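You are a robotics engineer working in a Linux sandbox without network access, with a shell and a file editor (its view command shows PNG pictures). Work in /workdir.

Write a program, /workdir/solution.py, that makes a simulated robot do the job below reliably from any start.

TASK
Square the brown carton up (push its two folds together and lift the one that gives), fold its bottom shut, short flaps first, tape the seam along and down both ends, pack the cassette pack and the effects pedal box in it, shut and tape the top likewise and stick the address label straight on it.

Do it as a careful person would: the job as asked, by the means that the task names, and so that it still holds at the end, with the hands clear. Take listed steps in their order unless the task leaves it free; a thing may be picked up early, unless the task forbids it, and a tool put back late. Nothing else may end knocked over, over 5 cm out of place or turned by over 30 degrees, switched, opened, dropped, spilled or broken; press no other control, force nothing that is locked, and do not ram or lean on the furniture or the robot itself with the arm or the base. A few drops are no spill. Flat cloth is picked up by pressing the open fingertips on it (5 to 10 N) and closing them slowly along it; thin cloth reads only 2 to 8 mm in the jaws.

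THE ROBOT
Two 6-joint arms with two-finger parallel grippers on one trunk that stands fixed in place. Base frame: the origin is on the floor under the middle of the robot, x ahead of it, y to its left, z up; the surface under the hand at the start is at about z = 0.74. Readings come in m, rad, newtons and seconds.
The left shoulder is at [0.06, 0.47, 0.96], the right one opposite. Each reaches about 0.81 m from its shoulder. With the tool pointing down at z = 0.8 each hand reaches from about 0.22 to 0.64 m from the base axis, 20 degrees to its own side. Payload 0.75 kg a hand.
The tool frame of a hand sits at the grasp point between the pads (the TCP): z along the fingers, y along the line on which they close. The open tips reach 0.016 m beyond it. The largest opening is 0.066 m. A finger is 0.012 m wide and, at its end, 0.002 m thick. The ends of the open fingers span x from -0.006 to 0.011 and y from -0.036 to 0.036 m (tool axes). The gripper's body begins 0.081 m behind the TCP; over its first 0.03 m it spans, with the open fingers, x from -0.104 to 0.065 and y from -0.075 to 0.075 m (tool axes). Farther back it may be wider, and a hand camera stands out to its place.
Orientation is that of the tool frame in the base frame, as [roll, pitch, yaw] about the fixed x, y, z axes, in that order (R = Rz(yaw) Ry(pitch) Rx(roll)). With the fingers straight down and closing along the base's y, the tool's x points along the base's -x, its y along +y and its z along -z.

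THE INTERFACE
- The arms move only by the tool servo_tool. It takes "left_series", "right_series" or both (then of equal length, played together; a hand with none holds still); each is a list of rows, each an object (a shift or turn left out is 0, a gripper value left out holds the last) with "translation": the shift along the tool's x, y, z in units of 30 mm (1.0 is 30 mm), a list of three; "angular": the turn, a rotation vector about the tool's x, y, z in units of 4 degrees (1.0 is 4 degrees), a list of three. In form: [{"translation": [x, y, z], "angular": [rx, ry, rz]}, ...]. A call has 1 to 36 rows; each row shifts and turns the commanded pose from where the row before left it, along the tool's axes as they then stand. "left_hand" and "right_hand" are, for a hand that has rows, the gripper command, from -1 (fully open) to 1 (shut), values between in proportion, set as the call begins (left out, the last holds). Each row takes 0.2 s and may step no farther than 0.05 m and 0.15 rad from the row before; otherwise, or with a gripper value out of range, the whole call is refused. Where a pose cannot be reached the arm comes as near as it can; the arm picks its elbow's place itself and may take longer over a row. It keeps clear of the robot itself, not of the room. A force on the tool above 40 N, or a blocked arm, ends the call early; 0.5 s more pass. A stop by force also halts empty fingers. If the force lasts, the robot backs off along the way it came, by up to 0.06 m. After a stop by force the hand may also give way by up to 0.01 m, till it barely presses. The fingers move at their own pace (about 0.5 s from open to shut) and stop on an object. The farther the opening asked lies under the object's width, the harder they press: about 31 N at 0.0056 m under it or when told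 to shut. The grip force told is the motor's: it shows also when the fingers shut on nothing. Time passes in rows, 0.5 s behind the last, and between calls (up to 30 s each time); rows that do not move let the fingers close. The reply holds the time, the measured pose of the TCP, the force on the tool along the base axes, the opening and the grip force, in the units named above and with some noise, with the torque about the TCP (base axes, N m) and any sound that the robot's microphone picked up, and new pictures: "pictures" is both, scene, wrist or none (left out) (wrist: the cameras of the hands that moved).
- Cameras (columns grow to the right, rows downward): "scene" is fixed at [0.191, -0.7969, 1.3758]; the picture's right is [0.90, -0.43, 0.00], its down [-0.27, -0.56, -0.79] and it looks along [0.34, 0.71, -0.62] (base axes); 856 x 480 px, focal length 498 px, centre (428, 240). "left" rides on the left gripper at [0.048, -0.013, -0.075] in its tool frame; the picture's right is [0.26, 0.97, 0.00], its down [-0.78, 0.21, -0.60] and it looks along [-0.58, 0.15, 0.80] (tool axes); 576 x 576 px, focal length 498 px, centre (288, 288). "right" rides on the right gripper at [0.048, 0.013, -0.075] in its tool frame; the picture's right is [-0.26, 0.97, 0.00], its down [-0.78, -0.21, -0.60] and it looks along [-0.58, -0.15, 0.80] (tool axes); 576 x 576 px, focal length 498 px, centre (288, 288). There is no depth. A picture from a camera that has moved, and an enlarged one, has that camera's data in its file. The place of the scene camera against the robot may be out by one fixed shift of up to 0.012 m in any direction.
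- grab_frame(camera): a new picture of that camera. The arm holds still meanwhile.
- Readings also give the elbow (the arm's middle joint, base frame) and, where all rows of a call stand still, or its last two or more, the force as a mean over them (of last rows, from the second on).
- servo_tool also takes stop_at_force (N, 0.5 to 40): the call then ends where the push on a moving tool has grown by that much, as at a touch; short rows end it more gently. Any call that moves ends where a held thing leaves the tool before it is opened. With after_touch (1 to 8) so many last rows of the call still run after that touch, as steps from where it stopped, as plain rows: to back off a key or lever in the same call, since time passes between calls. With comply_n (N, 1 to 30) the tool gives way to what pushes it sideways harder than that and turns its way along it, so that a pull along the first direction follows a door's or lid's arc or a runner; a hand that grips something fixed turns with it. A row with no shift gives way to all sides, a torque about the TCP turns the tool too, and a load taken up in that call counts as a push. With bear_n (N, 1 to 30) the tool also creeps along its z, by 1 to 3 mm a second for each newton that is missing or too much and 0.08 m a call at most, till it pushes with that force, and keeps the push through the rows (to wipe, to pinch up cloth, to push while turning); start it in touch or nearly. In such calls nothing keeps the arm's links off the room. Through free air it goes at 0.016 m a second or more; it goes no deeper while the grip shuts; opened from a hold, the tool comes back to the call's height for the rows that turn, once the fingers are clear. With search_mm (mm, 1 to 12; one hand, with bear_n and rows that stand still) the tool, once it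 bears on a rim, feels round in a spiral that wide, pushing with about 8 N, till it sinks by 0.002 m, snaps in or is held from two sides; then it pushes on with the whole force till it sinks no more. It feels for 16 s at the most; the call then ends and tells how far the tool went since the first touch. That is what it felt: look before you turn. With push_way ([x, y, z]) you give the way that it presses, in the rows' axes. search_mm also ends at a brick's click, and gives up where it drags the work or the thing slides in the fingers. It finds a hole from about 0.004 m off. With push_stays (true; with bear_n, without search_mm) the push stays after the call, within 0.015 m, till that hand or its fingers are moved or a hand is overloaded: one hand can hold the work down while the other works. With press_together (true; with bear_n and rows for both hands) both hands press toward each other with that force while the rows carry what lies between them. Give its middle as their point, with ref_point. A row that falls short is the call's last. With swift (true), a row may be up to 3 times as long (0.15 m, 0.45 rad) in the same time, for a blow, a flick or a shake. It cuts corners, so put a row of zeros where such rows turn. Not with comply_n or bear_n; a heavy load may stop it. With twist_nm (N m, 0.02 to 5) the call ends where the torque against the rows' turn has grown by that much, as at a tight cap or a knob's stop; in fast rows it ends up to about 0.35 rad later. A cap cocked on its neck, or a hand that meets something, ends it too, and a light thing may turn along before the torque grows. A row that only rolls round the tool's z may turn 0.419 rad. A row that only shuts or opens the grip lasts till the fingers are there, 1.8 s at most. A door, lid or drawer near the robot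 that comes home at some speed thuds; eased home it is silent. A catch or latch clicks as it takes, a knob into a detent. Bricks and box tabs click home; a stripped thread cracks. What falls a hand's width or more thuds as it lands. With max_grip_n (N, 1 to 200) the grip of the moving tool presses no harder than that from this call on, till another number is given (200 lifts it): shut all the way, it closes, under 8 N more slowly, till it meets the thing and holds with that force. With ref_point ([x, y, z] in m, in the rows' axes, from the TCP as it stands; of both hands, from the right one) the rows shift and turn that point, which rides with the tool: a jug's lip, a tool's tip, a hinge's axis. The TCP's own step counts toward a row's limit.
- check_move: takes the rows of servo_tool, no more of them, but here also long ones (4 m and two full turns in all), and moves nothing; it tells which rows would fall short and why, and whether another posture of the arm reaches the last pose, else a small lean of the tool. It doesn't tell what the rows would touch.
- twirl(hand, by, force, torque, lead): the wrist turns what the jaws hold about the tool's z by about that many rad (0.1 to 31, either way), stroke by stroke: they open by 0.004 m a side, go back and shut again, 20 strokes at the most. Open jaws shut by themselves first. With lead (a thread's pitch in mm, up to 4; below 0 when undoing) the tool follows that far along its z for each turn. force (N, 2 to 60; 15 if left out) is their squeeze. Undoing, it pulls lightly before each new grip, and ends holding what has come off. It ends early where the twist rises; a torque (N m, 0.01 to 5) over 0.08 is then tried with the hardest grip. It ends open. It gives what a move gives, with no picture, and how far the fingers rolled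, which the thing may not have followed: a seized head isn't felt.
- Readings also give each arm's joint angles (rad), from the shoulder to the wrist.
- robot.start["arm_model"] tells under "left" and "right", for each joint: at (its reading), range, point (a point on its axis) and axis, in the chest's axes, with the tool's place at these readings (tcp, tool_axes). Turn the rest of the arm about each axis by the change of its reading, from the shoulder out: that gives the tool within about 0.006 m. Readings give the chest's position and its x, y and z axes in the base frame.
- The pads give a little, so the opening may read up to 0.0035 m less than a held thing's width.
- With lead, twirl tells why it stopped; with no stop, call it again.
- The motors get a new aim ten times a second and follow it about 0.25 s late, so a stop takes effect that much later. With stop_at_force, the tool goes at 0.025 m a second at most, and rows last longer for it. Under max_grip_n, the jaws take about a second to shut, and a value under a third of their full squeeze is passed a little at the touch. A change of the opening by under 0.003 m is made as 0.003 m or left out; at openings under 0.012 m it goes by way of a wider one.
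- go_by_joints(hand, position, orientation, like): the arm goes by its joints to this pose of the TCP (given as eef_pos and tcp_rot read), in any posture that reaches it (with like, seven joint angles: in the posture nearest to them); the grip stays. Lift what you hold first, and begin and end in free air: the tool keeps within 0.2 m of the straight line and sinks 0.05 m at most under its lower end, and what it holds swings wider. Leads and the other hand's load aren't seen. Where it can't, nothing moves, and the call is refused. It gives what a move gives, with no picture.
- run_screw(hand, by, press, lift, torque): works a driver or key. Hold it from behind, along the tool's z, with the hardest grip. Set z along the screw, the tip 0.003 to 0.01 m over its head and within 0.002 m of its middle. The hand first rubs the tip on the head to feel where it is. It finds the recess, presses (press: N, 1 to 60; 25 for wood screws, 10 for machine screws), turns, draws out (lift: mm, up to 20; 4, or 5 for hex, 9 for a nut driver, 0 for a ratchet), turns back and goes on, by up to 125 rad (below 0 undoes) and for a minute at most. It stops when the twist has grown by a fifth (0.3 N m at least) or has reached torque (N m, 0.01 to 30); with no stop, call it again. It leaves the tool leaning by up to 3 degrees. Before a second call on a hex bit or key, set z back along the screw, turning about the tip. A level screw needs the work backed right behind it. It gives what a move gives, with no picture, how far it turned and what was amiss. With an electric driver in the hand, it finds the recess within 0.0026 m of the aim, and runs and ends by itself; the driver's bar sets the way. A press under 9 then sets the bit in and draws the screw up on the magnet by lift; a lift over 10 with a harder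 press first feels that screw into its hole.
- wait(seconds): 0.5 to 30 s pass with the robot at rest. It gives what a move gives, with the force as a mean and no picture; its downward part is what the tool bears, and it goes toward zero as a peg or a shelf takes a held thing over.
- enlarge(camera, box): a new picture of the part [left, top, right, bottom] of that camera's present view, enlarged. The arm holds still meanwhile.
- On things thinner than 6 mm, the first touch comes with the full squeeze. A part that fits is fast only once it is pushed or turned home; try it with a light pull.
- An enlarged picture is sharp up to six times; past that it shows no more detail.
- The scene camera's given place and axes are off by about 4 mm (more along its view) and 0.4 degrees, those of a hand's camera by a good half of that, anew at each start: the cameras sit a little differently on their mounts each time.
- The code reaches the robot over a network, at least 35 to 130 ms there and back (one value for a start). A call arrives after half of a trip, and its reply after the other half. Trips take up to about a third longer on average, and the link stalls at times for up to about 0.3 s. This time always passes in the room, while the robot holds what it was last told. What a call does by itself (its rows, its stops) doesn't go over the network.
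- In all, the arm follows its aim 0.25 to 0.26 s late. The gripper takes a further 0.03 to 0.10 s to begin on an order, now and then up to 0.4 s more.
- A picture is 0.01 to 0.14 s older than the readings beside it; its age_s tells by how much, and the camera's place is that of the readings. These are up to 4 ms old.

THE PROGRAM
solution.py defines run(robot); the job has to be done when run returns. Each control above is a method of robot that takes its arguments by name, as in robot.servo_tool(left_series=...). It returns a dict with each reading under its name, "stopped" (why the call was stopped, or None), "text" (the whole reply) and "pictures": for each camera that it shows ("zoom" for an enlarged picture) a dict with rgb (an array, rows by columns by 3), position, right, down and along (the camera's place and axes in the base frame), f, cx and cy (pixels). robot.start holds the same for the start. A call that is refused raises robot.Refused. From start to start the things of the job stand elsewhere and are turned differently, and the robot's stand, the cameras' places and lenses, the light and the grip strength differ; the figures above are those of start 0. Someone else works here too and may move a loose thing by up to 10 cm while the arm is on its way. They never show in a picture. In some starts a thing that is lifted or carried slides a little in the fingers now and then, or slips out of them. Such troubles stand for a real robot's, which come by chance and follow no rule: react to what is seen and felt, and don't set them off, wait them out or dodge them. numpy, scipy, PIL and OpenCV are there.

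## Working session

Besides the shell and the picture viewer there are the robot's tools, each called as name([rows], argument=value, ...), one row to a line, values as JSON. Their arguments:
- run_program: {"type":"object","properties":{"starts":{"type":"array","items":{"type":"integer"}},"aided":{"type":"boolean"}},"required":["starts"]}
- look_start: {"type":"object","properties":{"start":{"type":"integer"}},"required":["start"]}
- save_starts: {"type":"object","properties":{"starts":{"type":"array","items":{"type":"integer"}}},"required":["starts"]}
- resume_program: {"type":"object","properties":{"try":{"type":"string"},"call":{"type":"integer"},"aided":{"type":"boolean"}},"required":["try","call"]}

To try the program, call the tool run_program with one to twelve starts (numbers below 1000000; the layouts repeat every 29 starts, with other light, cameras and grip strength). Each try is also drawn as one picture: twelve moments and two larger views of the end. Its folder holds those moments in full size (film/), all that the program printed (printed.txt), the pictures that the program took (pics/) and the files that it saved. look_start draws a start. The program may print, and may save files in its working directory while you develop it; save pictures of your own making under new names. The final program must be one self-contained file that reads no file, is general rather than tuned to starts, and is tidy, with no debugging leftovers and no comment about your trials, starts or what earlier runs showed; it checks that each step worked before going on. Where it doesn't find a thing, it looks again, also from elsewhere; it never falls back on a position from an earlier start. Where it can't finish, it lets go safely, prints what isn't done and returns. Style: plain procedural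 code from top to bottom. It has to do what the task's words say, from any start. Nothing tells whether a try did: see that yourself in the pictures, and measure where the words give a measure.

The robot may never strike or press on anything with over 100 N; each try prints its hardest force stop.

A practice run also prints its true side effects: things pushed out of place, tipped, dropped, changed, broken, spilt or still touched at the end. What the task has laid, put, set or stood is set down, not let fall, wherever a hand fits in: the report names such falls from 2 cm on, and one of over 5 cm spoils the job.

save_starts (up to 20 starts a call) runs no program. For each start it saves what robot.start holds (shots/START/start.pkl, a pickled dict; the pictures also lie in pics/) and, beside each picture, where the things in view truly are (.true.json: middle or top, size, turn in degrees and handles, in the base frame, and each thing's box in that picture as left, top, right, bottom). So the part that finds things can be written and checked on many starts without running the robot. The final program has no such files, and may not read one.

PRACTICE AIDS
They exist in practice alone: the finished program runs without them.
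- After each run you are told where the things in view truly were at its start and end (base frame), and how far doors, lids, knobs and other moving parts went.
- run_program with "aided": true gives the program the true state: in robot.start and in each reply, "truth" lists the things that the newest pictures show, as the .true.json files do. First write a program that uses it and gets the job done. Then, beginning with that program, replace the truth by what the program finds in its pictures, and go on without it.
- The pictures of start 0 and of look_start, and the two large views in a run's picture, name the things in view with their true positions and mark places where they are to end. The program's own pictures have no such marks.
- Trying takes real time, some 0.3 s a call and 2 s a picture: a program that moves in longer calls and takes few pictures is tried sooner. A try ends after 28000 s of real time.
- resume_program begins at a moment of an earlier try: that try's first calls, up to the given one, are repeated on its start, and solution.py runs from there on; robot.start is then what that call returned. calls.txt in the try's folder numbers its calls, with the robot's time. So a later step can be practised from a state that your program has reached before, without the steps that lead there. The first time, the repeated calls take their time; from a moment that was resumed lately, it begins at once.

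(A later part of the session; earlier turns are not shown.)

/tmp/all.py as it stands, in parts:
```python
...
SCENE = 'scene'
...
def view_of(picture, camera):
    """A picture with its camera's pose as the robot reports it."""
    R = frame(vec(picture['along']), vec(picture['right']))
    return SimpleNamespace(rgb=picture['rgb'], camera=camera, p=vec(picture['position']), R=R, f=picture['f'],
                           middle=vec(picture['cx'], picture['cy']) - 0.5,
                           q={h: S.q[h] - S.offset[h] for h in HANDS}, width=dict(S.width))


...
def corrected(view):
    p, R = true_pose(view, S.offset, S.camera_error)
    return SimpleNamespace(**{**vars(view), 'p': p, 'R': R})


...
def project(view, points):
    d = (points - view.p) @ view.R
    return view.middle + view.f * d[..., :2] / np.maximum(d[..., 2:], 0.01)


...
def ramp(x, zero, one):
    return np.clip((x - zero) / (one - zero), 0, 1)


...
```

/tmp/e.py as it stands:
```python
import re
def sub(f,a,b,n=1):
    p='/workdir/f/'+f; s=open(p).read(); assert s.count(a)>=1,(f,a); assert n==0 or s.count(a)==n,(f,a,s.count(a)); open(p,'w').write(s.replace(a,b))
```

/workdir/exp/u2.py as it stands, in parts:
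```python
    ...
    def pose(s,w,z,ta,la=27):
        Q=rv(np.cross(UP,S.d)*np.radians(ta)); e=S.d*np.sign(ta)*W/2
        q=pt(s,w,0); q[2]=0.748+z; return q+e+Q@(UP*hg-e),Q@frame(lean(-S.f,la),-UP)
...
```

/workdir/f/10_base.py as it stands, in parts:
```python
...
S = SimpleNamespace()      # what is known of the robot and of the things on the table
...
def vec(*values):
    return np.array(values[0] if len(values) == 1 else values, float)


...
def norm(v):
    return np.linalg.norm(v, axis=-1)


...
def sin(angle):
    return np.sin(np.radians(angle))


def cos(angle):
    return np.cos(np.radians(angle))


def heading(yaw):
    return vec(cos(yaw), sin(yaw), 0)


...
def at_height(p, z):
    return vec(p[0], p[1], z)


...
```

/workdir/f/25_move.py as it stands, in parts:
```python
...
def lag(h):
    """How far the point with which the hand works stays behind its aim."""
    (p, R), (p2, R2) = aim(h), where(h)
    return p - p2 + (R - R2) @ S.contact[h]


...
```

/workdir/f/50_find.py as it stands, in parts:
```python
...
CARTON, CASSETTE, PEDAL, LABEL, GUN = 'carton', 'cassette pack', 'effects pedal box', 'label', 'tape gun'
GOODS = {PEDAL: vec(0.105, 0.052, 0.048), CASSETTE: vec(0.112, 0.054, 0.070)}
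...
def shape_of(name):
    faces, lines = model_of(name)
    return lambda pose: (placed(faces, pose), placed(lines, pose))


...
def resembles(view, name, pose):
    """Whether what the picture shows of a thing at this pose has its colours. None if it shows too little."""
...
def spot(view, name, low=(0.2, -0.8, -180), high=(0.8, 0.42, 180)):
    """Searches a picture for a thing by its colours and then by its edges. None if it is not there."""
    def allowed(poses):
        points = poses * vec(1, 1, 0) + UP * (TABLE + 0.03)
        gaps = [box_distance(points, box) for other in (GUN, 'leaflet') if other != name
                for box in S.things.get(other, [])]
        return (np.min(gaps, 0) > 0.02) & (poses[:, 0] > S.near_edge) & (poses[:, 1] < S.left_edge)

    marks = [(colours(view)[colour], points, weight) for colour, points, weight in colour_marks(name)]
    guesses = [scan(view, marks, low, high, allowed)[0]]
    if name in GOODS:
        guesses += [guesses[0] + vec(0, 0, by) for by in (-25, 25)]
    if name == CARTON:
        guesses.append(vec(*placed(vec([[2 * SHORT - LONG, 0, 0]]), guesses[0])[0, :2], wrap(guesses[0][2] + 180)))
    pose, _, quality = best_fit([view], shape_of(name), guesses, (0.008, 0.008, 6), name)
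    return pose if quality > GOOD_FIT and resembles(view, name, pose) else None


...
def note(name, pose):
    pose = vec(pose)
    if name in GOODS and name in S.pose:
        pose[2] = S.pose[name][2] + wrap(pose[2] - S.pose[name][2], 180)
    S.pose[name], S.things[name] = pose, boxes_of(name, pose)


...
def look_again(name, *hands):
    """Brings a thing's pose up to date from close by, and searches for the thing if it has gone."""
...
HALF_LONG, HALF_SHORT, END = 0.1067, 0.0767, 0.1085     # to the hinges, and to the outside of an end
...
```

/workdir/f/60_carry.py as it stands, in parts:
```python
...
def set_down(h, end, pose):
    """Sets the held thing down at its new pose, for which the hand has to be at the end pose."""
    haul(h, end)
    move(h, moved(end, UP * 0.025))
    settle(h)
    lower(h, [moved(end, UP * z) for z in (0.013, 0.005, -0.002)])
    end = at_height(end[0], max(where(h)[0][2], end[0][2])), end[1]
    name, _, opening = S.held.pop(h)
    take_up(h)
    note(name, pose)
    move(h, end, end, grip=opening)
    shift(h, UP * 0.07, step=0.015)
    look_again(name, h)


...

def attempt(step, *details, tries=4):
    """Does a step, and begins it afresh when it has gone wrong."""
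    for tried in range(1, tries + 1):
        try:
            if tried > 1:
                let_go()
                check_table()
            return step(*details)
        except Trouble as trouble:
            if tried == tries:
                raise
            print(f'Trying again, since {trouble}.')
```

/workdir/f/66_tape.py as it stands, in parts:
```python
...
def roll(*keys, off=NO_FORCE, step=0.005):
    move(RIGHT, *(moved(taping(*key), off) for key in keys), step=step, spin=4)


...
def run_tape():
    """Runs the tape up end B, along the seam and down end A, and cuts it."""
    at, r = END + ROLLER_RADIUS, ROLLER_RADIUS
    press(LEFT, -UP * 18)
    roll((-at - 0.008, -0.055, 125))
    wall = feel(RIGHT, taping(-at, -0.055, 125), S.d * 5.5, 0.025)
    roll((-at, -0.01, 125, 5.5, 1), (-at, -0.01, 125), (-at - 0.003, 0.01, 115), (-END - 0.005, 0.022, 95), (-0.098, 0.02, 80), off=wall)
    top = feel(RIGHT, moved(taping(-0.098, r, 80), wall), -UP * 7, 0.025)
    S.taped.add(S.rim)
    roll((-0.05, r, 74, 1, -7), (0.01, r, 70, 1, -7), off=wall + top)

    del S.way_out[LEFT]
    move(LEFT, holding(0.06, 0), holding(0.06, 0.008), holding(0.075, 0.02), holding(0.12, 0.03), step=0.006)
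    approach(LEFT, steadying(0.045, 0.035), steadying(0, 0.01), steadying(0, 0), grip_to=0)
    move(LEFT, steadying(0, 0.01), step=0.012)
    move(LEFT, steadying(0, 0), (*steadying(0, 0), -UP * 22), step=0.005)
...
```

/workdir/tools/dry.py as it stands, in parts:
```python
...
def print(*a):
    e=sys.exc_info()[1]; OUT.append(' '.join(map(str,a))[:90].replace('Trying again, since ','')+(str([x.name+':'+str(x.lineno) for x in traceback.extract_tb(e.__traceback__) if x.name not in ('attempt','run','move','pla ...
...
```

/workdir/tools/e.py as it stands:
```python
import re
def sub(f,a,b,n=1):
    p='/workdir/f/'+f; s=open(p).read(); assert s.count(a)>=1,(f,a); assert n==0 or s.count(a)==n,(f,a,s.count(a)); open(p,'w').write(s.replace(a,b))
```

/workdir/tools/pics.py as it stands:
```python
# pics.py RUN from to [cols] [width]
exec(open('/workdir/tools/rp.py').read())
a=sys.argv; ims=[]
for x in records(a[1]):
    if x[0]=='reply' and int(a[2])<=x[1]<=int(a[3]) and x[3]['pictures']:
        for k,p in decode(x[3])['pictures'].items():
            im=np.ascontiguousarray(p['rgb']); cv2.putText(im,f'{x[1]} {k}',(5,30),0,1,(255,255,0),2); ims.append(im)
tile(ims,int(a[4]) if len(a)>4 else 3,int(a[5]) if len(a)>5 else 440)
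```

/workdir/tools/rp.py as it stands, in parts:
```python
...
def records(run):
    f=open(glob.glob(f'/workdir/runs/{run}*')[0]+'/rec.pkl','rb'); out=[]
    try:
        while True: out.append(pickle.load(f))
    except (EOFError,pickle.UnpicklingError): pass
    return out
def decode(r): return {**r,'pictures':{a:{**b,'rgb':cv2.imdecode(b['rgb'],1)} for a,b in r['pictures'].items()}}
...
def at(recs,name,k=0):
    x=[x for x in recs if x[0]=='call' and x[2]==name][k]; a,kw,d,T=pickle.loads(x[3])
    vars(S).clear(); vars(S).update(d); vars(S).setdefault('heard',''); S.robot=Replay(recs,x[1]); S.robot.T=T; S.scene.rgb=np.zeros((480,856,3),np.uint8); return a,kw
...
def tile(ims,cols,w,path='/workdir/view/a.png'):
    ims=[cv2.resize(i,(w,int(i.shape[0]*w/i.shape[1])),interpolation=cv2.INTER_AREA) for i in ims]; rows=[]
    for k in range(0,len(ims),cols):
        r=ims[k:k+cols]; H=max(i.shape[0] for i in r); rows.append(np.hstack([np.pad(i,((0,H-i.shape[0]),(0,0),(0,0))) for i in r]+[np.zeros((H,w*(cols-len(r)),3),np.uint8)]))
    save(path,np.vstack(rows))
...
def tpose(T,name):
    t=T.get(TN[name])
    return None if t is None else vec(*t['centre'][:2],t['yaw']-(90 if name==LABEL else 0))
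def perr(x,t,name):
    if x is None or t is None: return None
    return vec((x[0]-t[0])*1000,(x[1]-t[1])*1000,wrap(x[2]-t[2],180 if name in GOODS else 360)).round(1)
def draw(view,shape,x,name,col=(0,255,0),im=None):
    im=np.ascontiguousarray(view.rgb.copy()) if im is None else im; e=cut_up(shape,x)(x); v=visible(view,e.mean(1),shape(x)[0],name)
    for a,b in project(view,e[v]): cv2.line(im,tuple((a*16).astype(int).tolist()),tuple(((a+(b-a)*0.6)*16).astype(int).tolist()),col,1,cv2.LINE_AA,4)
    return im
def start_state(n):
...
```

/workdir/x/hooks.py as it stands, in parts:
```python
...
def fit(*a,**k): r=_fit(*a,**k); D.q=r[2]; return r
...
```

```bash
cd /workdir; sed -n 1,300p f/25_move.py
```

```text
# ---------------------------------------------------------------- moving
# A pose is (position, axes) or (position, axes, force that the hand is to exert).

PLAY = vec(2.4, 8.2, 6.8, 2.7, 3.8, 3.5) / 1000      # how far friction keeps each joint behind its aim
SAG = vec(0, 3.6, 1.9, 12.5, 4.8, 20) / 1000         # give per N m of the arm's own weight
STIFFNESS = vec(260, 285, 300, 48, 90, 12)
NO_FORCE = np.zeros(3)
FULL_SQUEEZE = 200


def joint_signs(h):
    return vec(SIDE[h], 1, 1, SIDE[h], 1, SIDE[h])


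def read_pose(h):
    return vec(S.reply[h + '_eef_pos']), Rotation.from_euler('xyz', S.reply[h + '_tcp_rot']).as_matrix()


def take_readings(reply):
    """Notes where the arms are. The coarse joint readings are refined with the pose reading."""
    S.reply = reply
    S.heard += reply.get('heard') or ''
    for h in HANDS:
        q = vec(reply[h + '_joint angles'])[[0, 1, 3, 4, 5, 6]] * joint_signs(h)
        (p, R), (p0, R0), J = read_pose(h), tool_pose(h, q), jacobian(h, q)
        miss = np.r_[p - p0, rotvec(R @ R0.T)]
        S.q[h] = q + J.T @ np.linalg.solve(J @ J.T + np.diag([0.003] * 3 + [0.1] * 3), miss) + S.offset[h]
        S.width[h] = reply[h + '_width']


def where(h):
    return tool_pose(h, S.q[h])


def aim(h):
    return tool_pose(h, S.goal[h])


def aim_here(h):
    """Starts afresh from where the arm has got to, as the robot does after a stop."""
    S.goal[h], S.way[h], S.trim[h], S.bend[h] = S.q[h], np.zeros(6), np.zeros(6), np.zeros(6)
    S.sent[h] = tool_pose(h, command(h, S.q[h], NO_FORCE))


def command(h, q, force):
    """The posture to ask for, so that the soft joints rest at q while the hand exerts the force."""
    elbow, wrist = links(h, q)[2:]
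    outward = heading(np.degrees(q[0]))
    upper, fore = (elbow - SHOULDER[h]) @ outward, (wrist - elbow) @ outward
    own = torques(h, q, UP * 7.85, vec(-0.008, 0, -0.11)) - vec(0, 10.8 * upper + 3.4 * fore, 3.4 * fore, 0, 0, 0)
    push = torques(h, q, force, S.contact[h])
    load = torques(h, q, UP * S.load[h][0], S.load[h][1])
    bend = push / STIFFNESS
    S.way[h] = np.clip(S.way[h] + (q - S.goal[h] + 0.15 * (bend - S.bend[h])) / 0.0015, -1, 1)
    S.goal[h], S.bend[h], S.force[h] = q, bend, force
    play = PLAY + vec(0, 0.00155 * abs(own + push + load)[1], 0, 0, 0, 0)
    return q - S.offset[h] + S.trim[h] + SAG * own + bend + load / STIFFNESS + play * S.way[h]


def line(a, b, step, spin, count=1):
    """The poses after a, up to b, at most a step and a spin (degrees) apart."""
    (p, R, F), (p2, R2, F2) = (*a, NO_FORCE)[:3], (*b, NO_FORCE)[:3]
    w = rotvec(R.T @ R2)
    count = int(np.ceil(max(count, norm(p2 - p) / step, np.degrees(norm(w)) / spin, norm(F2 - F) / 2.5)))
    return [(p + (p2 - p) * t, R @ rot(w * t), F + (F2 - F) * t) for t in np.arange(1, count + 1) / count]


def through(poses, step=0.02, spin=6):
    return [pose for a, b in zip(poses, poses[1:]) for pose in line(a, b, step, spin)]


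def path(h, *poses, step=0.02, spin=6):
    """The rows from the hand's present aim through the poses."""
    return through([(*aim(h), S.force[h]), *poses], step, spin)


def check_grips():
    for h in HANDS:
        if S.width[h] < 0.5 * S.gripped[h]:
            S.gripped[h] = 0
            raise Trouble(f'something slipped out of the {h} hand')


def was_stopped():
    """Tells whether the last call ended early for a harmless reason. Any other reason is trouble."""
    stopped = S.reply['stopped']
    for h in HANDS if stopped else ():
        aim_here(h)
    check_grips()
    if stopped and 'left the tool' not in stopped:
        raise Trouble('a hand met something')
    return bool(stopped)


def as_row(a, b):
    return {'translation': (a[1].T @ (b[0] - a[0]) / 0.03).tolist(),
            'angular': (np.degrees(rotvec(a[1].T @ b[1])) / 4).tolist()}


def play(paths, grips=None, tries=6, **options):
    """Plays lists of poses, one list a hand, together. grips gives openings to go to."""
    count = max(len(poses) for poses in paths.values())
    paths = {h: poses + poses[-1:] * (count - len(poses)) for h, poses in paths.items()}
    plans = {h: follow(h, S.goal[h], poses) for h, poses in paths.items()}
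    if any(plan is None for plan in plans.values()) or not tries:
        raise Trouble('a pose cannot be reached')
    resting = {h: [(*aim(h), S.force[h])] * count for h in HANDS}
    sent, steps = {h: [S.sent[h]] for h in paths}, []
    for k in range(count):
        asked = {h: tool_pose(h, command(h, plans[h][k], (*paths[h][k], NO_FORCE)[2])) for h in paths}
        parts = max(len(line(sent[h][-1], asked[h], 0.048, 8.3)) for h in paths)
        steps += [k] * parts
        for h in paths:
            sent[h] += [pose[:2] for pose in line(sent[h][-1], asked[h], 0.048, 8.3, parts)]
            S.sent[h] = sent[h][-1]
    hands = {h + '_hand': float(np.clip(1 - 2 * width / WIDE, -1, 1)) for h, width in (grips or {}).items()}
    S.gripped.update({h: 0 for h in grips or {}})
    for k in range(0, len(steps), 36):
        rows = {h + '_series': list(map(as_row, sent[h][k:k + 36], sent[h][k + 1:])) for h in paths}
        take_readings(S.robot.servo_tool(**rows, **hands, **options))
        short = dict(re.findall(r'(left|right) hand out of reach.*?row (\d+)', S.reply['text']))
        if short and not S.reply['stopped']:
            row = k + min(map(int, short.values()))
            return fall_short({h: sent[h][row - (h in short):] for h in paths}, {h: plans[h][steps[row - 1]] for h in paths})
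        if was_stopped():
            row = re.search(r'row (\d+)', S.reply['stopped'])
            done = steps[min(k + int(row[1]) - 1, len(steps) - 1) if row else k]
            rest = {h: poses[done:done + 1] + poses[done:] for h, poses in (resting | paths).items()}
            return play(rest, grips, tries - 1)


def fall_short(rest, goals):
    """The robot has ended a move at the first of these poses. That will do if the last one is near."""
    for h, poses in rest.items():
        S.sent[h], S.goal[h] = poses[0], goals[h]
    check_grips()
    if max(norm(poses[-1][0] - poses[0][0]) for poses in rest.values()) > 0.016:
        raise Trouble('a pose cannot be reached')


def move(h, *poses, step=0.02, spin=6, grip=None):
    play({h: path(h, *poses, step=step, spin=spin)}, None if grip is None else {h: grip})


def shift(h, by, step=0.02, grip=None):
    p, R = aim(h)
    move(h, (p + by, R), step=step, grip=grip)


def grip(h, width, squeeze=FULL_SQUEEZE):
    play({h: [(*aim(h), S.force[h])] * 2}, {h: width}, max_grip_n=squeeze)


def press(h, force):
    move(h, (*aim(h), force))


def lag(h):
    """How far the point with which the hand works stays behind its aim."""
    (p, R), (p2, R2) = aim(h), where(h)
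    return p - p2 + (R - R2) @ S.contact[h]


def feel(h, pose, force, most=0.015):
    """Presses on the surface that should be at the pose, and tells how far off it really is."""
    way, off = unit(force), np.zeros(3)
    while norm(off) < most:
        move(h, (pose[0] + off, pose[1], force), step=0.005)
        miss = lag(h) @ way
        off = off - way * miss
        if miss > -0.002:
            break
    if norm(off) > most:
        raise Trouble(f'the {h} hand did not meet what it felt for')
    move(h, (pose[0] + off, pose[1], force))
    return off


def poised(point, R, x=0.0, y=0.0):
    """The pose that puts the fingertips (or a point beside them) at a place."""
    return point - R @ vec(x, y, TIP), R


def moved(pose, by):
    return (pose[0] + by, *pose[1:])


def turned(pose, point, axis, angle):
    Q = turn(axis, angle)
    return (point + Q @ (pose[0] - point), Q @ pose[1], *pose[2:])


def settle(h, tolerance=0.0015):
    """In free air: corrects what friction has left of the last move."""
    play({h: [aim(h)] * 2})
    for _ in range(3):
        if norm(lag(h)) < tolerance:
            return
        miss = S.goal[h] - S.q[h]
        S.trim[h] = S.trim[h] + np.where(miss * S.way[h] > 0, np.clip(miss, -0.015, 0.015), 0)
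        S.way[h] = np.where(np.abs(miss) > 0.002, np.sign(miss), S.way[h])
        play({h: [aim(h)] * 4})


def skim(h, poses):
    """Leads the hand closely over a surface, and corrects its height after each short step."""
    sunk = 0
    for pose in poses:
        move(h, moved(pose, UP * sunk), step=0.004)
        sunk = lag(h)[2]


def pause(seconds):
    take_readings(S.robot.wait(seconds=seconds))


def hop(h, q, splits=4):
    """One move by the joints. A move that the robot refuses is made in two halves."""
    asked = command(h, q, NO_FORCE)
    p, R = S.sent[h] = tool_pose(h, asked)
    try:
        take_readings(S.robot.go_by_joints(hand=h, position=p.tolist(),
                                           orientation=Rotation.from_matrix(R).as_euler('xyz').tolist(),
                                           like=np.insert(asked * joint_signs(h), 2, 0).tolist()))
    except S.robot.Refused:
        aim_here(h)
        if not splits:
            raise Trouble(f'the {h} arm would not take a posture')
        hop(h, (S.q[h] + q) / 2, splits - 1)
        hop(h, q, splits - 1)
    was_stopped()


def travel(h, goal):
    """Takes the arm to a posture through free air."""
    way = route(h, goal)
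    if way is None:
        raise Trouble(f'there is no free way for the {h} arm')
    for end in way:
        start = S.q[h]
        aim_here(h)
        for q in np.linspace(start, end, 2 + int(np.max(np.abs(end - start) / vec(0.7, 0.5, 0.6, 1.6, 1, 3))))[1:]:
            hop(h, q)


def is_smooth(plan):
    return plan is not None and np.abs(np.diff(plan, axis=0)).max(initial=0) < 0.6


def plans(h, poses):
    """The arrays of postures, one for each way of bending the wrist, that lead through the poses."""
    rows = [poses[0]] + through(poses, 0.03, 8)
    found = [follow(h, q, rows) for q in postures(h, *poses[0][:2])]
    return [q for q in found if is_smooth(q)]


def ease(h, plan):
    """How far a plan stays from the joint limits and from the stretched wrist."""
    return min(slack(h, plan), np.abs(plan[:, 4]).min() + 0.15, 0.35)


def approach(h, *poses, grip_to=None):
    """Travels to the first pose, in a posture from which the hand can go on through the others."""
    options = plans(h, poses)
    if not options:
        raise Trouble(f'a place is out of reach of the {h} hand')
    if grip_to is not None:
        grip(h, grip_to)
    travel(h, max(options, key=lambda q: ease(h, q) - 0.02 * np.abs(q[0] - S.q[h]).sum())[0])


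def bring(h, *poses):
    """Like approach, but in a straight line where that can be done."""
    first = path(h, poses[0])
    plan = follow(h, S.goal[h], first + through(poses))
    if is_smooth(plan) and clearance(h, plan[:len(first)]).min() > 0.012:
        move(h, poses[0], spin=4)
    else:
        approach(h, *poses)


def take_up(h, balls=(), weight=0.0, middle=NO_FORCE):
    """Notes what the hand carries (in tool axes), or that it carries nothing."""
    S.gripped[h] = S.width[h] if weight else 0
    S.carried[h], S.load[h], S.contact[h] = vec(balls).reshape(-1, 4), (weight, middle), vec(0, 0, TIP)


def in_tool(h, balls):
    p, R = where(h)
    return np.column_stack([(balls[:, :3] - p) @ R, balls[:, 3]])
```

```bash
cd /workdir; python3 - <<'E'
exec(open('/workdir/tools/rp.py').read())
ims=[]
for x in records('126_start47'):
    n=x[1]
    if x[0]=='reply' and x[3]['pictures'] and n<=6+110 and 'zoom' in x[3]['pictures']:
        p=decode(x[3])['pictures']['zoom']; print(n,p['rgb'].shape); ims.append(p['rgb'])
tile(ims[:1],1,1700)
E
```

```text
6 (480, 856, 3)
```

View /workdir/view/a.png

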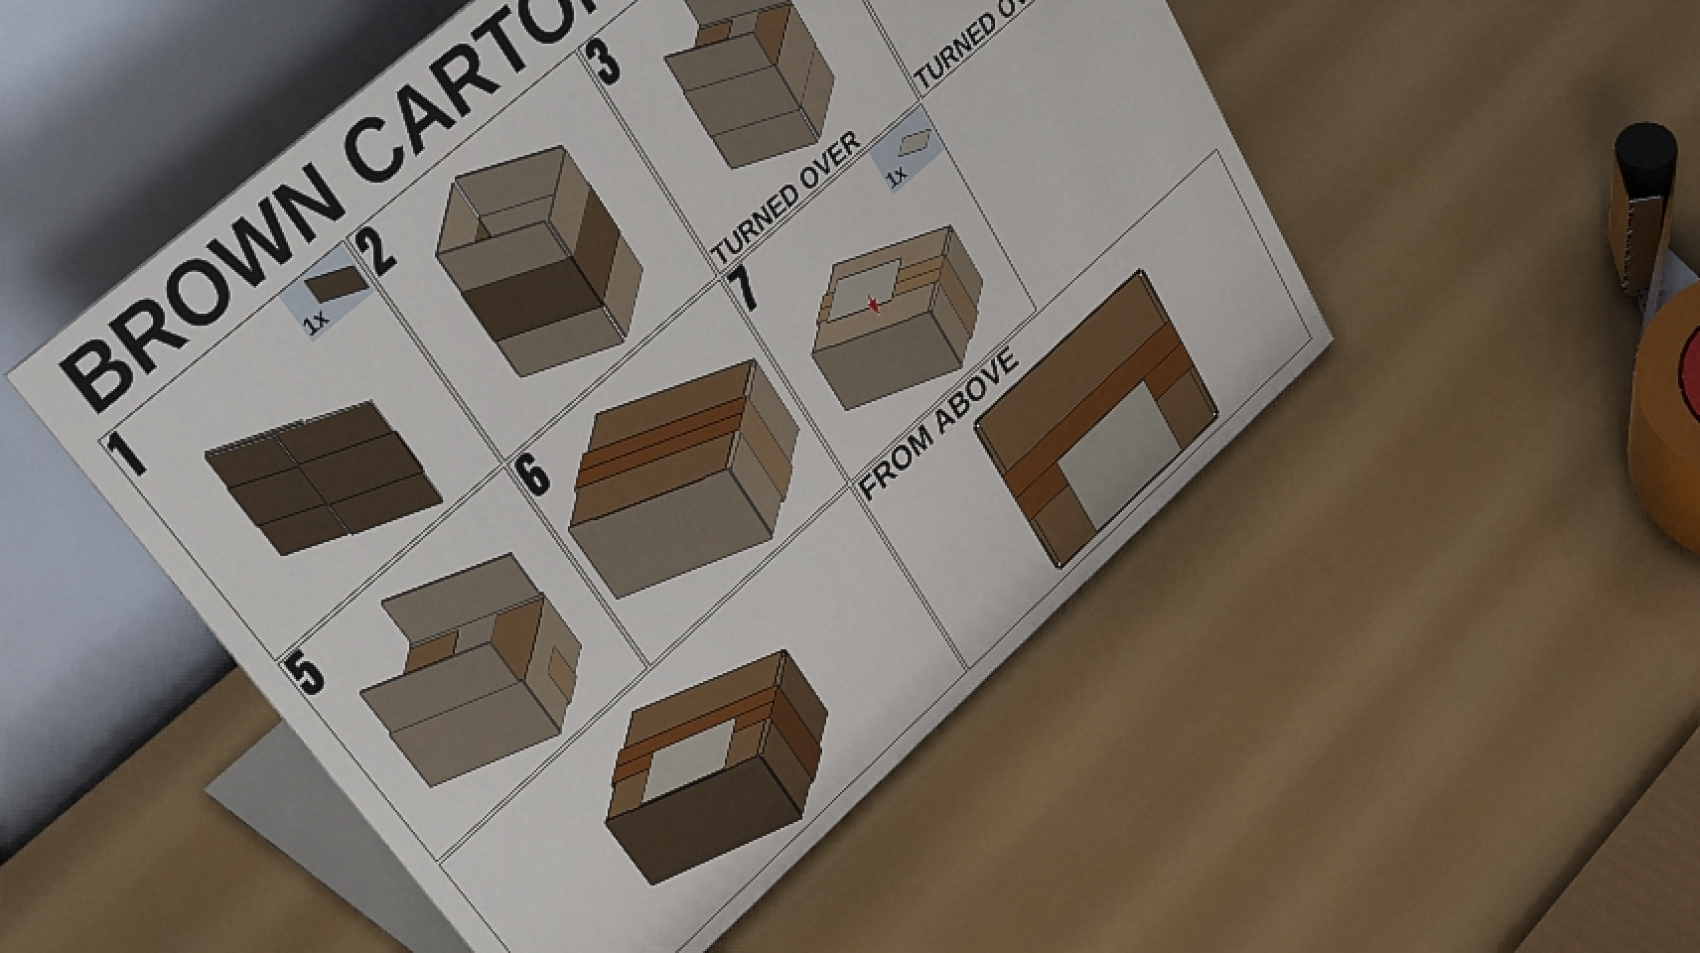

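```bash
cd /workdir; python3 - <<'E'
import glob,re,numpy as np
d=np.array([np.cos(np.radians(130)),np.sin(np.radians(130)),0])
for f in sorted(glob.glob('runs/12[036]_*/verbose.txt')):
    L=open(f).read().split('\n')
    for i,l in enumerate(L):
        if '> run_tape' in l:
            out=[];j=i; 
            while 'feel right [' not in L[j]:
                m=re.search(r'feel 4\d\d r \[.*?\] lag \[(.*?)\].*w ([\d.]+)',L[j])
                if m: out.append(f"{np.array(m[1].split(),float)@d:.1f}({m[2]})")
                j+=1
            s=[]
            while '> feel' not in L[j]:
                if 'heard' in L[j]: s.append(L[j].split('heard:')[1])
                j+=1
            print(f[5:16],l[:6],' '.join(out),'|',s)
E
```

```text
120_start33 [342]  -1.2(22.0) -0.7(22.0) | [' rip, rip']
120_start33 [691]  -2.2(22.0) -1.2(22.0) -0.2(22.0) | [' snap, rip, rip']
120_start35 [355]  -0.5(21.7) -0.2(21.7) | [' rip, rip']
120_start35 [669]  -1.2(22.0) -0.4(22.0) | [' snap, rip, rip']
120_start37 [345]  -2.1(22.0) -0.9(22.0) -0.1(22.0) | [' rip, rip']
120_start37 [650]  -2.6(21.8) -1.3(22.0) -0.5(22.0) | [' snap, rip, rip']
120_start39 [383]  -1.5(21.8) -1.1(22.1) | [' rip, rip']
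120_start39 [692]  0.1(22.1) -0.5(21.8) | [' snap, rip, rip']
120_start40 [389]  -2.0(21.9) -1.3(21.9) -1.0(22.1) | [' rip']
120_start41 [366]  -0.8(21.8) -0.2(21.8) | [' rip, rip']
120_start41 [677]  -0.7(21.8) -0.3(21.8) | [' snap, rip, rip']
123_start40 [352]  -3.5(22.1) -2.0(22.1) -1.4(22.3) -1.1(22.3) | [' rip']
123_start43 [390]  1.2(21.8) -0.5(21.8) | [' rip, rip']
123_start43 [718]  0.8(21.8) -0.4(21.8) | [' snap, rip']
123_start44 [326]  -2.5(21.8) -1.4(21.8) 0.0(21.8) | [' rip, rip']
123_start44 [672]  -3.2(21.8) -1.6(22.1) -0.9(22.1) | [' snap, rip, rip']
123_start46 [407]  -4.9(21.8) -1.5(21.8) -0.5(21.8) | [' rip, rip']
123_start46 [706]  -3.5(21.8) -1.4(21.8) -0.1(21.8) | [' snap, rip, rip']
126_start47 [351]  -1.1(21.8) -0.4(21.8) | [' rip, rip']
126_start47 [663]  -2.7(22.0) -0.8(22.0) -0.1(22.0) | [' snap, rip, rip']
126_start48 [327]  -1.5(21.9) -0.8(21.9) | [' rip, rip']
126_start48 [439]  -3.2(21.7) -2.0(21.9) -0.7(21.9) 0.1(21.9) | [' rip, rip']
126_start50 [347]  -2.0(22.0) -0.4(22.0) | [' rip']
126_start50 [670]  -1.8(22.0) -0.7(22.0) | [' rip']
126_start51 [339]  -1.2(21.9) -1.1(21.9) | [' rip, rip']
126_start51 [656]  -2.5(21.9) -0.9(21.9) -1.1(22.1) | [' snap, rip, rip']
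126_start52 [358]  -2.6(21.8) -0.7(21.8) -0.6(21.8) | [' rip, rip']
126_start52 [721]  -2.8(21.8) -0.6(21.8) -0.5(21.8) | [' snap, rip, rip']
126_start53 [414]  -2.1(22.0) -1.5(22.2) -1.6(22.4) | [' rip, rip']
126_start53 [757]  -1.8(22.0) -1.9(22.2) | []
126_start53 [864]  -1.7(22.0) -1.2(22.0) | []
126_start53 [971]  -3.8(22.4) -2.5(22.6) -2.6(22.8) -1.2(23.0) -1.8(23.2) | [' rip, snap, rip, rip']
```

```bash
cd /workdir; python3 - <<'E'
exec(open('/workdir/tools/e.py').read())
sub('66_tape.py','''    roll((-at, -0.01, 125, 5.5, 1), (-at, -0.01, 125), (-at - 0.003, 0.01, 115), (-END - 0.005, 0.022, 95), (-0.098, 0.02, 80), off=wall)
''','''    push = 5.5 + 3 * ramp(lag(RIGHT) @ S.d, 0, -0.002)          # harder if the gun still gives way in the fingers
    roll((-at, -0.055, 125, push), (-at, -0.01, 125, push, 1), (-at, -0.01, 125),
         (-at - 0.003, 0.01, 115), (-END - 0.005, 0.022, 95), (-0.098, 0.02, 80), off=wall)
''')
sub('60_carry.py','for z in (0.013, 0.005, -0.002)])','for z in (0.016, 0.011, 0.006, 0.002, -0.002)])')
sub('60_carry.py','def attempt(step, *details, tries=4):','def attempt(step, *details, tries=6):')
E
grep -n "attempt(" f/*.py; awk -F'[][]' '$2>=114 && $2<=165' runs/126_start53/log.txt | cut -c1-200;  awk -F'[][]' '$2>=520 && $2<=550' runs/126_start52/verbose.txt | cut -c1-170; python3 tools/pics.py 126_start53 112 152 4 440
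```

```text
f/60_carry.py:173:def attempt(step, *details, tries=6):
f/64_fold.py:130:    attempt(fold_end_a)
f/64_fold.py:131:    attempt(fold_end_b)
f/64_fold.py:132:    attempt(fold_near_flap)
f/66_tape.py:105:    attempt(get_ready_to_tape)
f/90_run.py:10:    attempt(square_up)
f/90_run.py:11:    attempt(stand_up)
f/90_run.py:16:    attempt(tape_seam, tries=3)
f/90_run.py:20:    attempt(turn_over)
f/90_run.py:22:        attempt(pack, name)
f/90_run.py:26:    attempt(take_label)
[125]   off [ 0.5 -0.3  0.2 -0.5  1.  -0.1] [-0.7 -0.1  0.1  2.7 -0.4 -0.1]
[127] > survey
[128]  > locate tape gun
[132]  > locate carton
[132]  > locate label
[132]  > locate effects pedal box
[132]  > locate cassette pack
[132] > choose_site
[132]       site [  0.45  -0.15 130.  ] edges 0.212 0.308 car [-100.1 -280.5 -179.6] cas [-0.6  1.8  1. ] eff [ 23.2 -45.3  22.4] lab [-0.2  5.7 -0.2] tap [2.7 2.7 0.4]
[132] > open_carton
[132]  > square_up
[132]   > lay_out
[132]       place eff None 29 [ 0.309  0.172 45.476]
[132]       place cas None 28 [  0.387   0.176 -57.006]
[132]    > carry effects pedal box
[139]       see effects  [ 0.297  0.122 94.745] err [  1.9 -24.8  -3.3] q0.22
[139]      TROUBLE the effects pedal box is not where it was ['pick:1914', 'reach_for:1892']
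[139]  > let_go
[144]  > check_table
[146]       see carton [ 0.345 -0.402 70.74 ] err [ -98.7 -282.  -179.3] q0.25
[146]  > square_up
[146]   > lay_out
[146]       place eff None 29 [ 0.315  0.17  63.733]
[146]       place cas None 28 [  0.394   0.181 -66.537]
[146]    > carry effects pedal box
[151]       see effects  [ 0.294  0.15  97.83 ] err [-1.3  2.9 -0.2] q0.41
[151]      TROUBLE the effects pedal box is not where it was ['pick:1914', 'reach_for:1892']
[151]  > let_go
[155]  > check_table
[157]       see carton [ 0.345 -0.401 70.84 ] err [ -98.7 -281.4 -179.2] q0.24
[157]  > square_up
[157]   > lay_out
[157]       place cas None 28 [  0.391   0.186 -75.481]
[157]    > carry cassette pack
[162]       see cassette [   0.402    0.092 -101.492] err [-0.   2.5  0.5] q0.45
[521]    > look_again cassette pack right
[523]       see cassette [  0.353   0.104 238.837] err [ 1.3 -3.2  0.8] q0.41
[524]     pick 1915 r [0.363 0.123 0.851] lag [ 0.6 -1.9 -2.7] F [0. 0. 0.] [1. 1. 3.] w 66.0
[525]     settle 466 r [0.363 0.122 0.849] lag [ 0.5 -1.4 -1.1] F [0. 0. 0.] [2. 2. 2.] w 66.0
[526]     settle 473 r [0.364 0.12  0.844] lag [-0.7  0.5  3.6] F [0. 0. 0.] [ 1.  3. -1.] w 66.0
[527]     settle 473 r [0.364 0.121 0.846] lag [-0.6  0.2  2.4] F [0. 0. 0.] [ 4.  9. -4.] w 66.0
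[528]     settle 473 r [0.364 0.119 0.848] lag [-0.8  1.5 -0.1] F [0. 0. 0.] [ 6. 12. -1.] w 66.0
[529]     pick 1918 r [0.365 0.12  0.827] lag [-1.4  0.2 -6.8] F [0. 0. 0.] [1. 1. 5.] w 66.0
[530]     pick 1918 r [0.366 0.124 0.826] lag [ -3.   -3.6 -20.4] F [0. 0. 0.] [-0. -3. 12.] w 65.7
[531]     pick 1920 r [0.364 0.12  0.877] lag [-0.6  1.1 -1.3] F [0. 0. 0.] [ 1. -1. -3.] w 66.0
[531]    TROUBLE a finger came down on the cassette pack ['pick:1921']
[531]  > let_go
[532]     let_go 1995 l [0.394 0.471 1.04 ] lag [ 0.4 -0.3  0.3] F [0. 0. 0.] [5. 0. 0.] w 66.0
[533]     let_go 1995 r [0.365 0.121 0.882] lag [-0.9  0.3 -0. ] F [0. 0. 0.] [ 6. 10. -1.] w 66.0
[537]  > check_table
[538]   > look_again cassette pack
[539]       see cassette [  0.309   0.142 239.184] err [ 1.2 -2.9  0.2] q0.33
[539]   > look_at_carton
[540]       carton [ 0.453 -0.152] [129.   1.   3.  -0.  -0.   2.] q0.19 err [ 0. -3.] -0 z0.792 tilt90 lw89 f1 l0 bNone rNone
[540]  > pack cassette pack
[540]   > look_again cassette pack
[541]       see cassette [  0.309   0.142 239.305] err [ 1.2 -2.7  0.3] q0.33
[541]   > slide_to
[541]   > bring_near cassette pack
[541]       place cas loading_worth 20 [ 0.301  0.125 67.986]
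[541]    > carry cassette pack
[541]     > pick left cassette pack 0.066 0.0525
[542]     approach 539 l [0.392 0.472 1.041] lag [ 2.4 -1.  -0.1] F [0. 0. 0.] [2. 1. 0.] w 66.0
[544]      > look_again cassette pack left
[546]       see cassette [  0.307   0.142 239.996] err [-1.3 -3.1  1. ] q0.32
[547]     pick 1915 l [0.307 0.143 0.838] lag [-0.8 -0.8 -1.1] F [0. 0. 0.] [ 0. -1.  3.] w 66.0
[548]     settle 466 l [0.307 0.143 0.837] lag [-0.4 -1.3  0.2] F [0. 0. 0.] [ 1. -1.  4.] w 66.0
[549]     pick 1918 l [0.306 0.142 0.81 ] lag [ 0.3  0.1 -0.6] F [0. 0. 0.] [ 0. -1.  2.] w 66.0
[550]     pick 1918 l [0.306 0.142 0.796] lag [ 0.6 -0.5 -0.7] F [0. 0. 0.] [-0. -1.  2.] w 66.0
```

View /workdir/view/a.png

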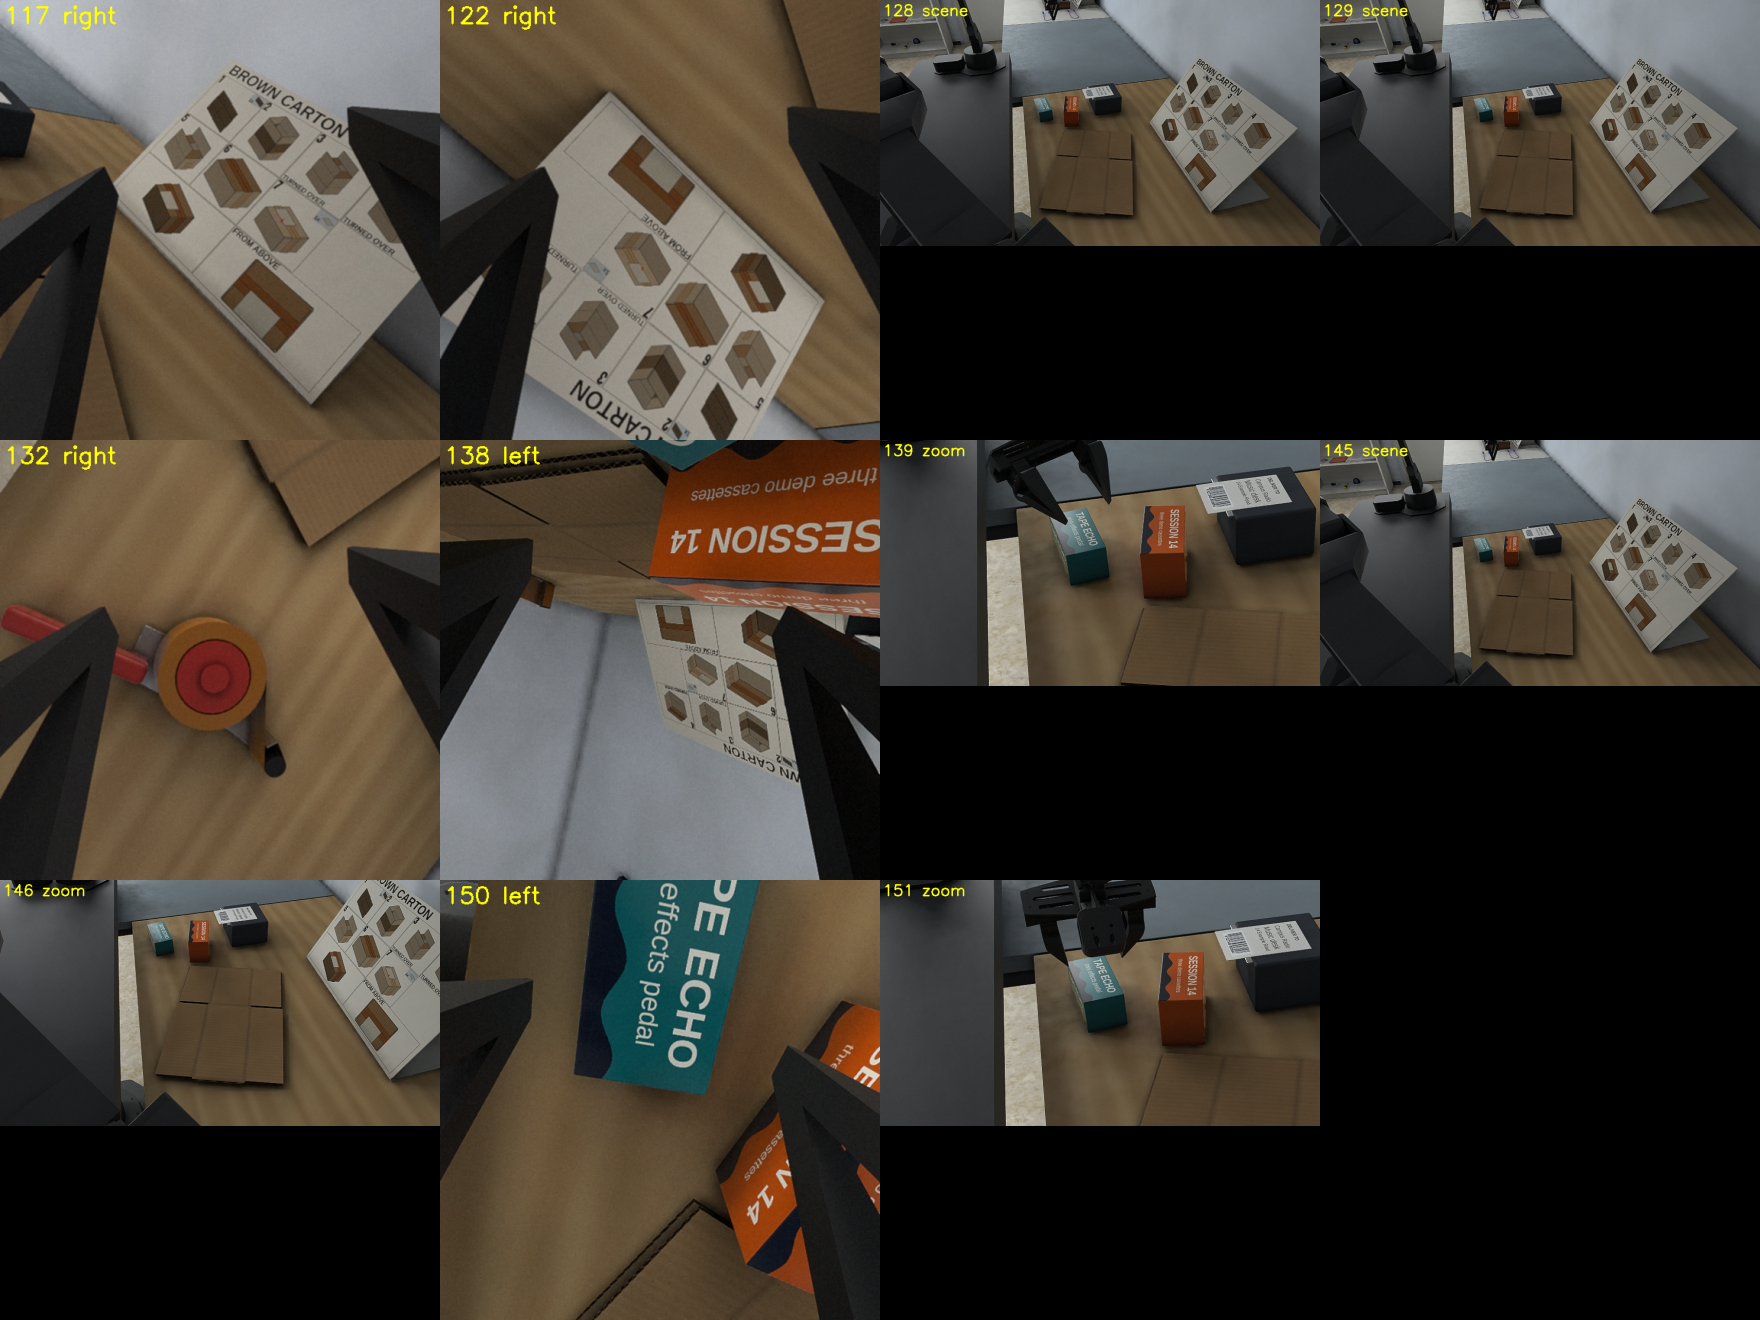

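```bash
cd /workdir; ls shots | wc -l; cat > /tmp/s.py <<'E'
exec(open('/workdir/tools/rp.py').read())
import sys
ns=sorted(map(int,os.listdir('/workdir/shots')))[int(sys.argv[1])::2]
for n in ns:
    st,T=start_state(n); out=[]
    view=corrected(S.scene)
    for name in (GUN,*GOODS):
        S.rng=np.random.default_rng(1)
        x=spot(view,name)
        if x is not None: note(name,x)
        e=perr(x,tpose(T,name),name)
        if name!=GUN and (e is None or norm(e[:2]-0)>22 or abs(e[2])>6): out.append(f'{name[:3]} {e}')
    if out: print(n,*out,flush=True)
E
time (python3 /tmp/s.py 0 > /tmp/o1 & python3 /tmp/s.py 1 > /tmp/o2; wait); cat /tmp/o1 /tmp/o2; python3 - <<'E'
exec(open('/workdir/tools/e.py').read())
sub('50_find.py','''        guesses += [guesses[0] + vec(0, 0, by) for by in (-25, 25)]
''','''        guesses = [guesses[0] + vec(0, 0, by) + heading(guesses[0][2] + by) * along
                   for by in (0, -25, 25) for along in (0, -0.025, 0.025, -0.05, 0.05)]
''')
E
echo after; (python3 /tmp/s.py 0 > /tmp/o1 & python3 /tmp/s.py 1 > /tmp/o2; wait); cat /tmp/o1 /tmp/o2
cat > /tmp/a.py <<'E'
exec(open('/workdir/tools/rp.py').read())
recs=records('126_start53')
at(recs,'locate',3); view=corrected(view_of(decode(S.robot.r[128][3])['pictures']['scene'],SCENE))
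x=spot(view,PEDAL); print(x,perr(x,tpose(S.robot.T,PEDAL),PEDAL))
a,kw=at(recs,'look_again',0); print(a); look_again(*a); print(perr(S.pose[PEDAL],tpose(S.robot.T,PEDAL),PEDAL))
E
python3 /tmp/a.py
```

```text
29
10 eff None
12 eff None
18 eff [50.3  2.4 87.9] cas None
15 cas None
27 eff None
after
10 eff None
12 eff None
18 eff [52.   3.3 88.6] cas None
11 cas None
15 cas [20.9 -6.8 55.9]
27 eff None
None None
('effects pedal box', 'left')
[-0.7  3.5 -0.1]
real	0m43.120s
user	1m22.006s
sys	0m2.268s
```

```bash
cd /workdir; cat > /tmp/a.py <<'E'
exec(open('/workdir/tools/rp.py').read())
_bf=best_fit
def best_fit(*a):
    r=_bf(*a); S.ff=r; return r
ims=[]
def show(view,name,T):
    S.rng=np.random.default_rng(1); x=spot(view,name); t=tpose(T,name); print(name,x,S.ff,perr(S.ff[0],t,name),resembles(view,name,S.ff[0]),fit([view],shape_of(name),t,(0.008,0.008,6),name))
    c=project(view,at_height(t,0.78)).astype(int); im=draw(view,shape_of(name),S.ff[0],name)
    im=np.pad(im,((70,70),(70,70),(0,0)))[c[1]:c[1]+140,c[0]:c[0]+140]; ims.append(cv2.resize(im,None,fx=3,fy=3))
for n,name in ((11,CASSETTE),(15,CASSETTE),(18,PEDAL),(10,PEDAL),(12,PEDAL),(27,PEDAL)):
    st,T=start_state(n); show(corrected(S.scene),name,T)
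recs=records('126_start53')
at(recs,'locate',3); show(corrected(view_of(decode(S.robot.r[128][3])['pictures']['scene'],SCENE)),PEDAL,S.robot.T)
tile(ims,4,420)
E
python3 /tmp/a.py
```

```text
cassette pack None (array([   0.49 ,    0.358, -123.347]), np.float64(1.379516579513416), np.float64(0.21863108618120677)) [36.1 57.   1.7] None (array([   0.456,    0.306, -124.562]), np.float64(1.2973570271010504), np.float64(0.1732209437551657))
cassette pack None (array([  0.569,  -0.473, 107.683]), np.float64(0.9588651448057737), np.float64(0.10632795628393746)) [ 147.2 -605.4   71.7] False (array([ 0.422,  0.132, 36.   ]), 0, 0)
effects pedal box [  0.599   0.271 -42.428] (array([  0.599,   0.271, -42.428]), np.float64(1.5421429261823367), np.float64(0.17963003177291484)) [52.   3.3 88.6] True (array([ 0.547,  0.268, 49.   ]), 0, 0)
effects pedal box None (array([ 0.277,  0.089, 12.554]), np.float64(0.2265085746913184), np.float64(0.08730657876257537)) [-74.7  24.1  74.6] False (array([  0.352,   0.065, -62.   ]), 0, 0)
effects pedal box None (array([  0.326,   0.262, -86.458]), np.float64(1.2517466771934174), np.float64(0.1894510557647354)) [-8.2 83.8 28.5] False (array([   0.334,    0.178, -115.   ]), 0, 0)
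effects pedal box None (array([ 0.294,  0.019, 85.204]), np.float64(1.6852501364208048), np.float64(0.24839099022598649)) [-53.5 -86.5  42.2] False (array([ 0.347,  0.105, 43.   ]), 0, 0)
effects pedal box None (array([ 0.3  ,  0.105, 89.965]), 0, 0) [  5.2 -41.6  -8. ] None (array([  0.295,   0.147, -82.   ]), 0, 0)
```

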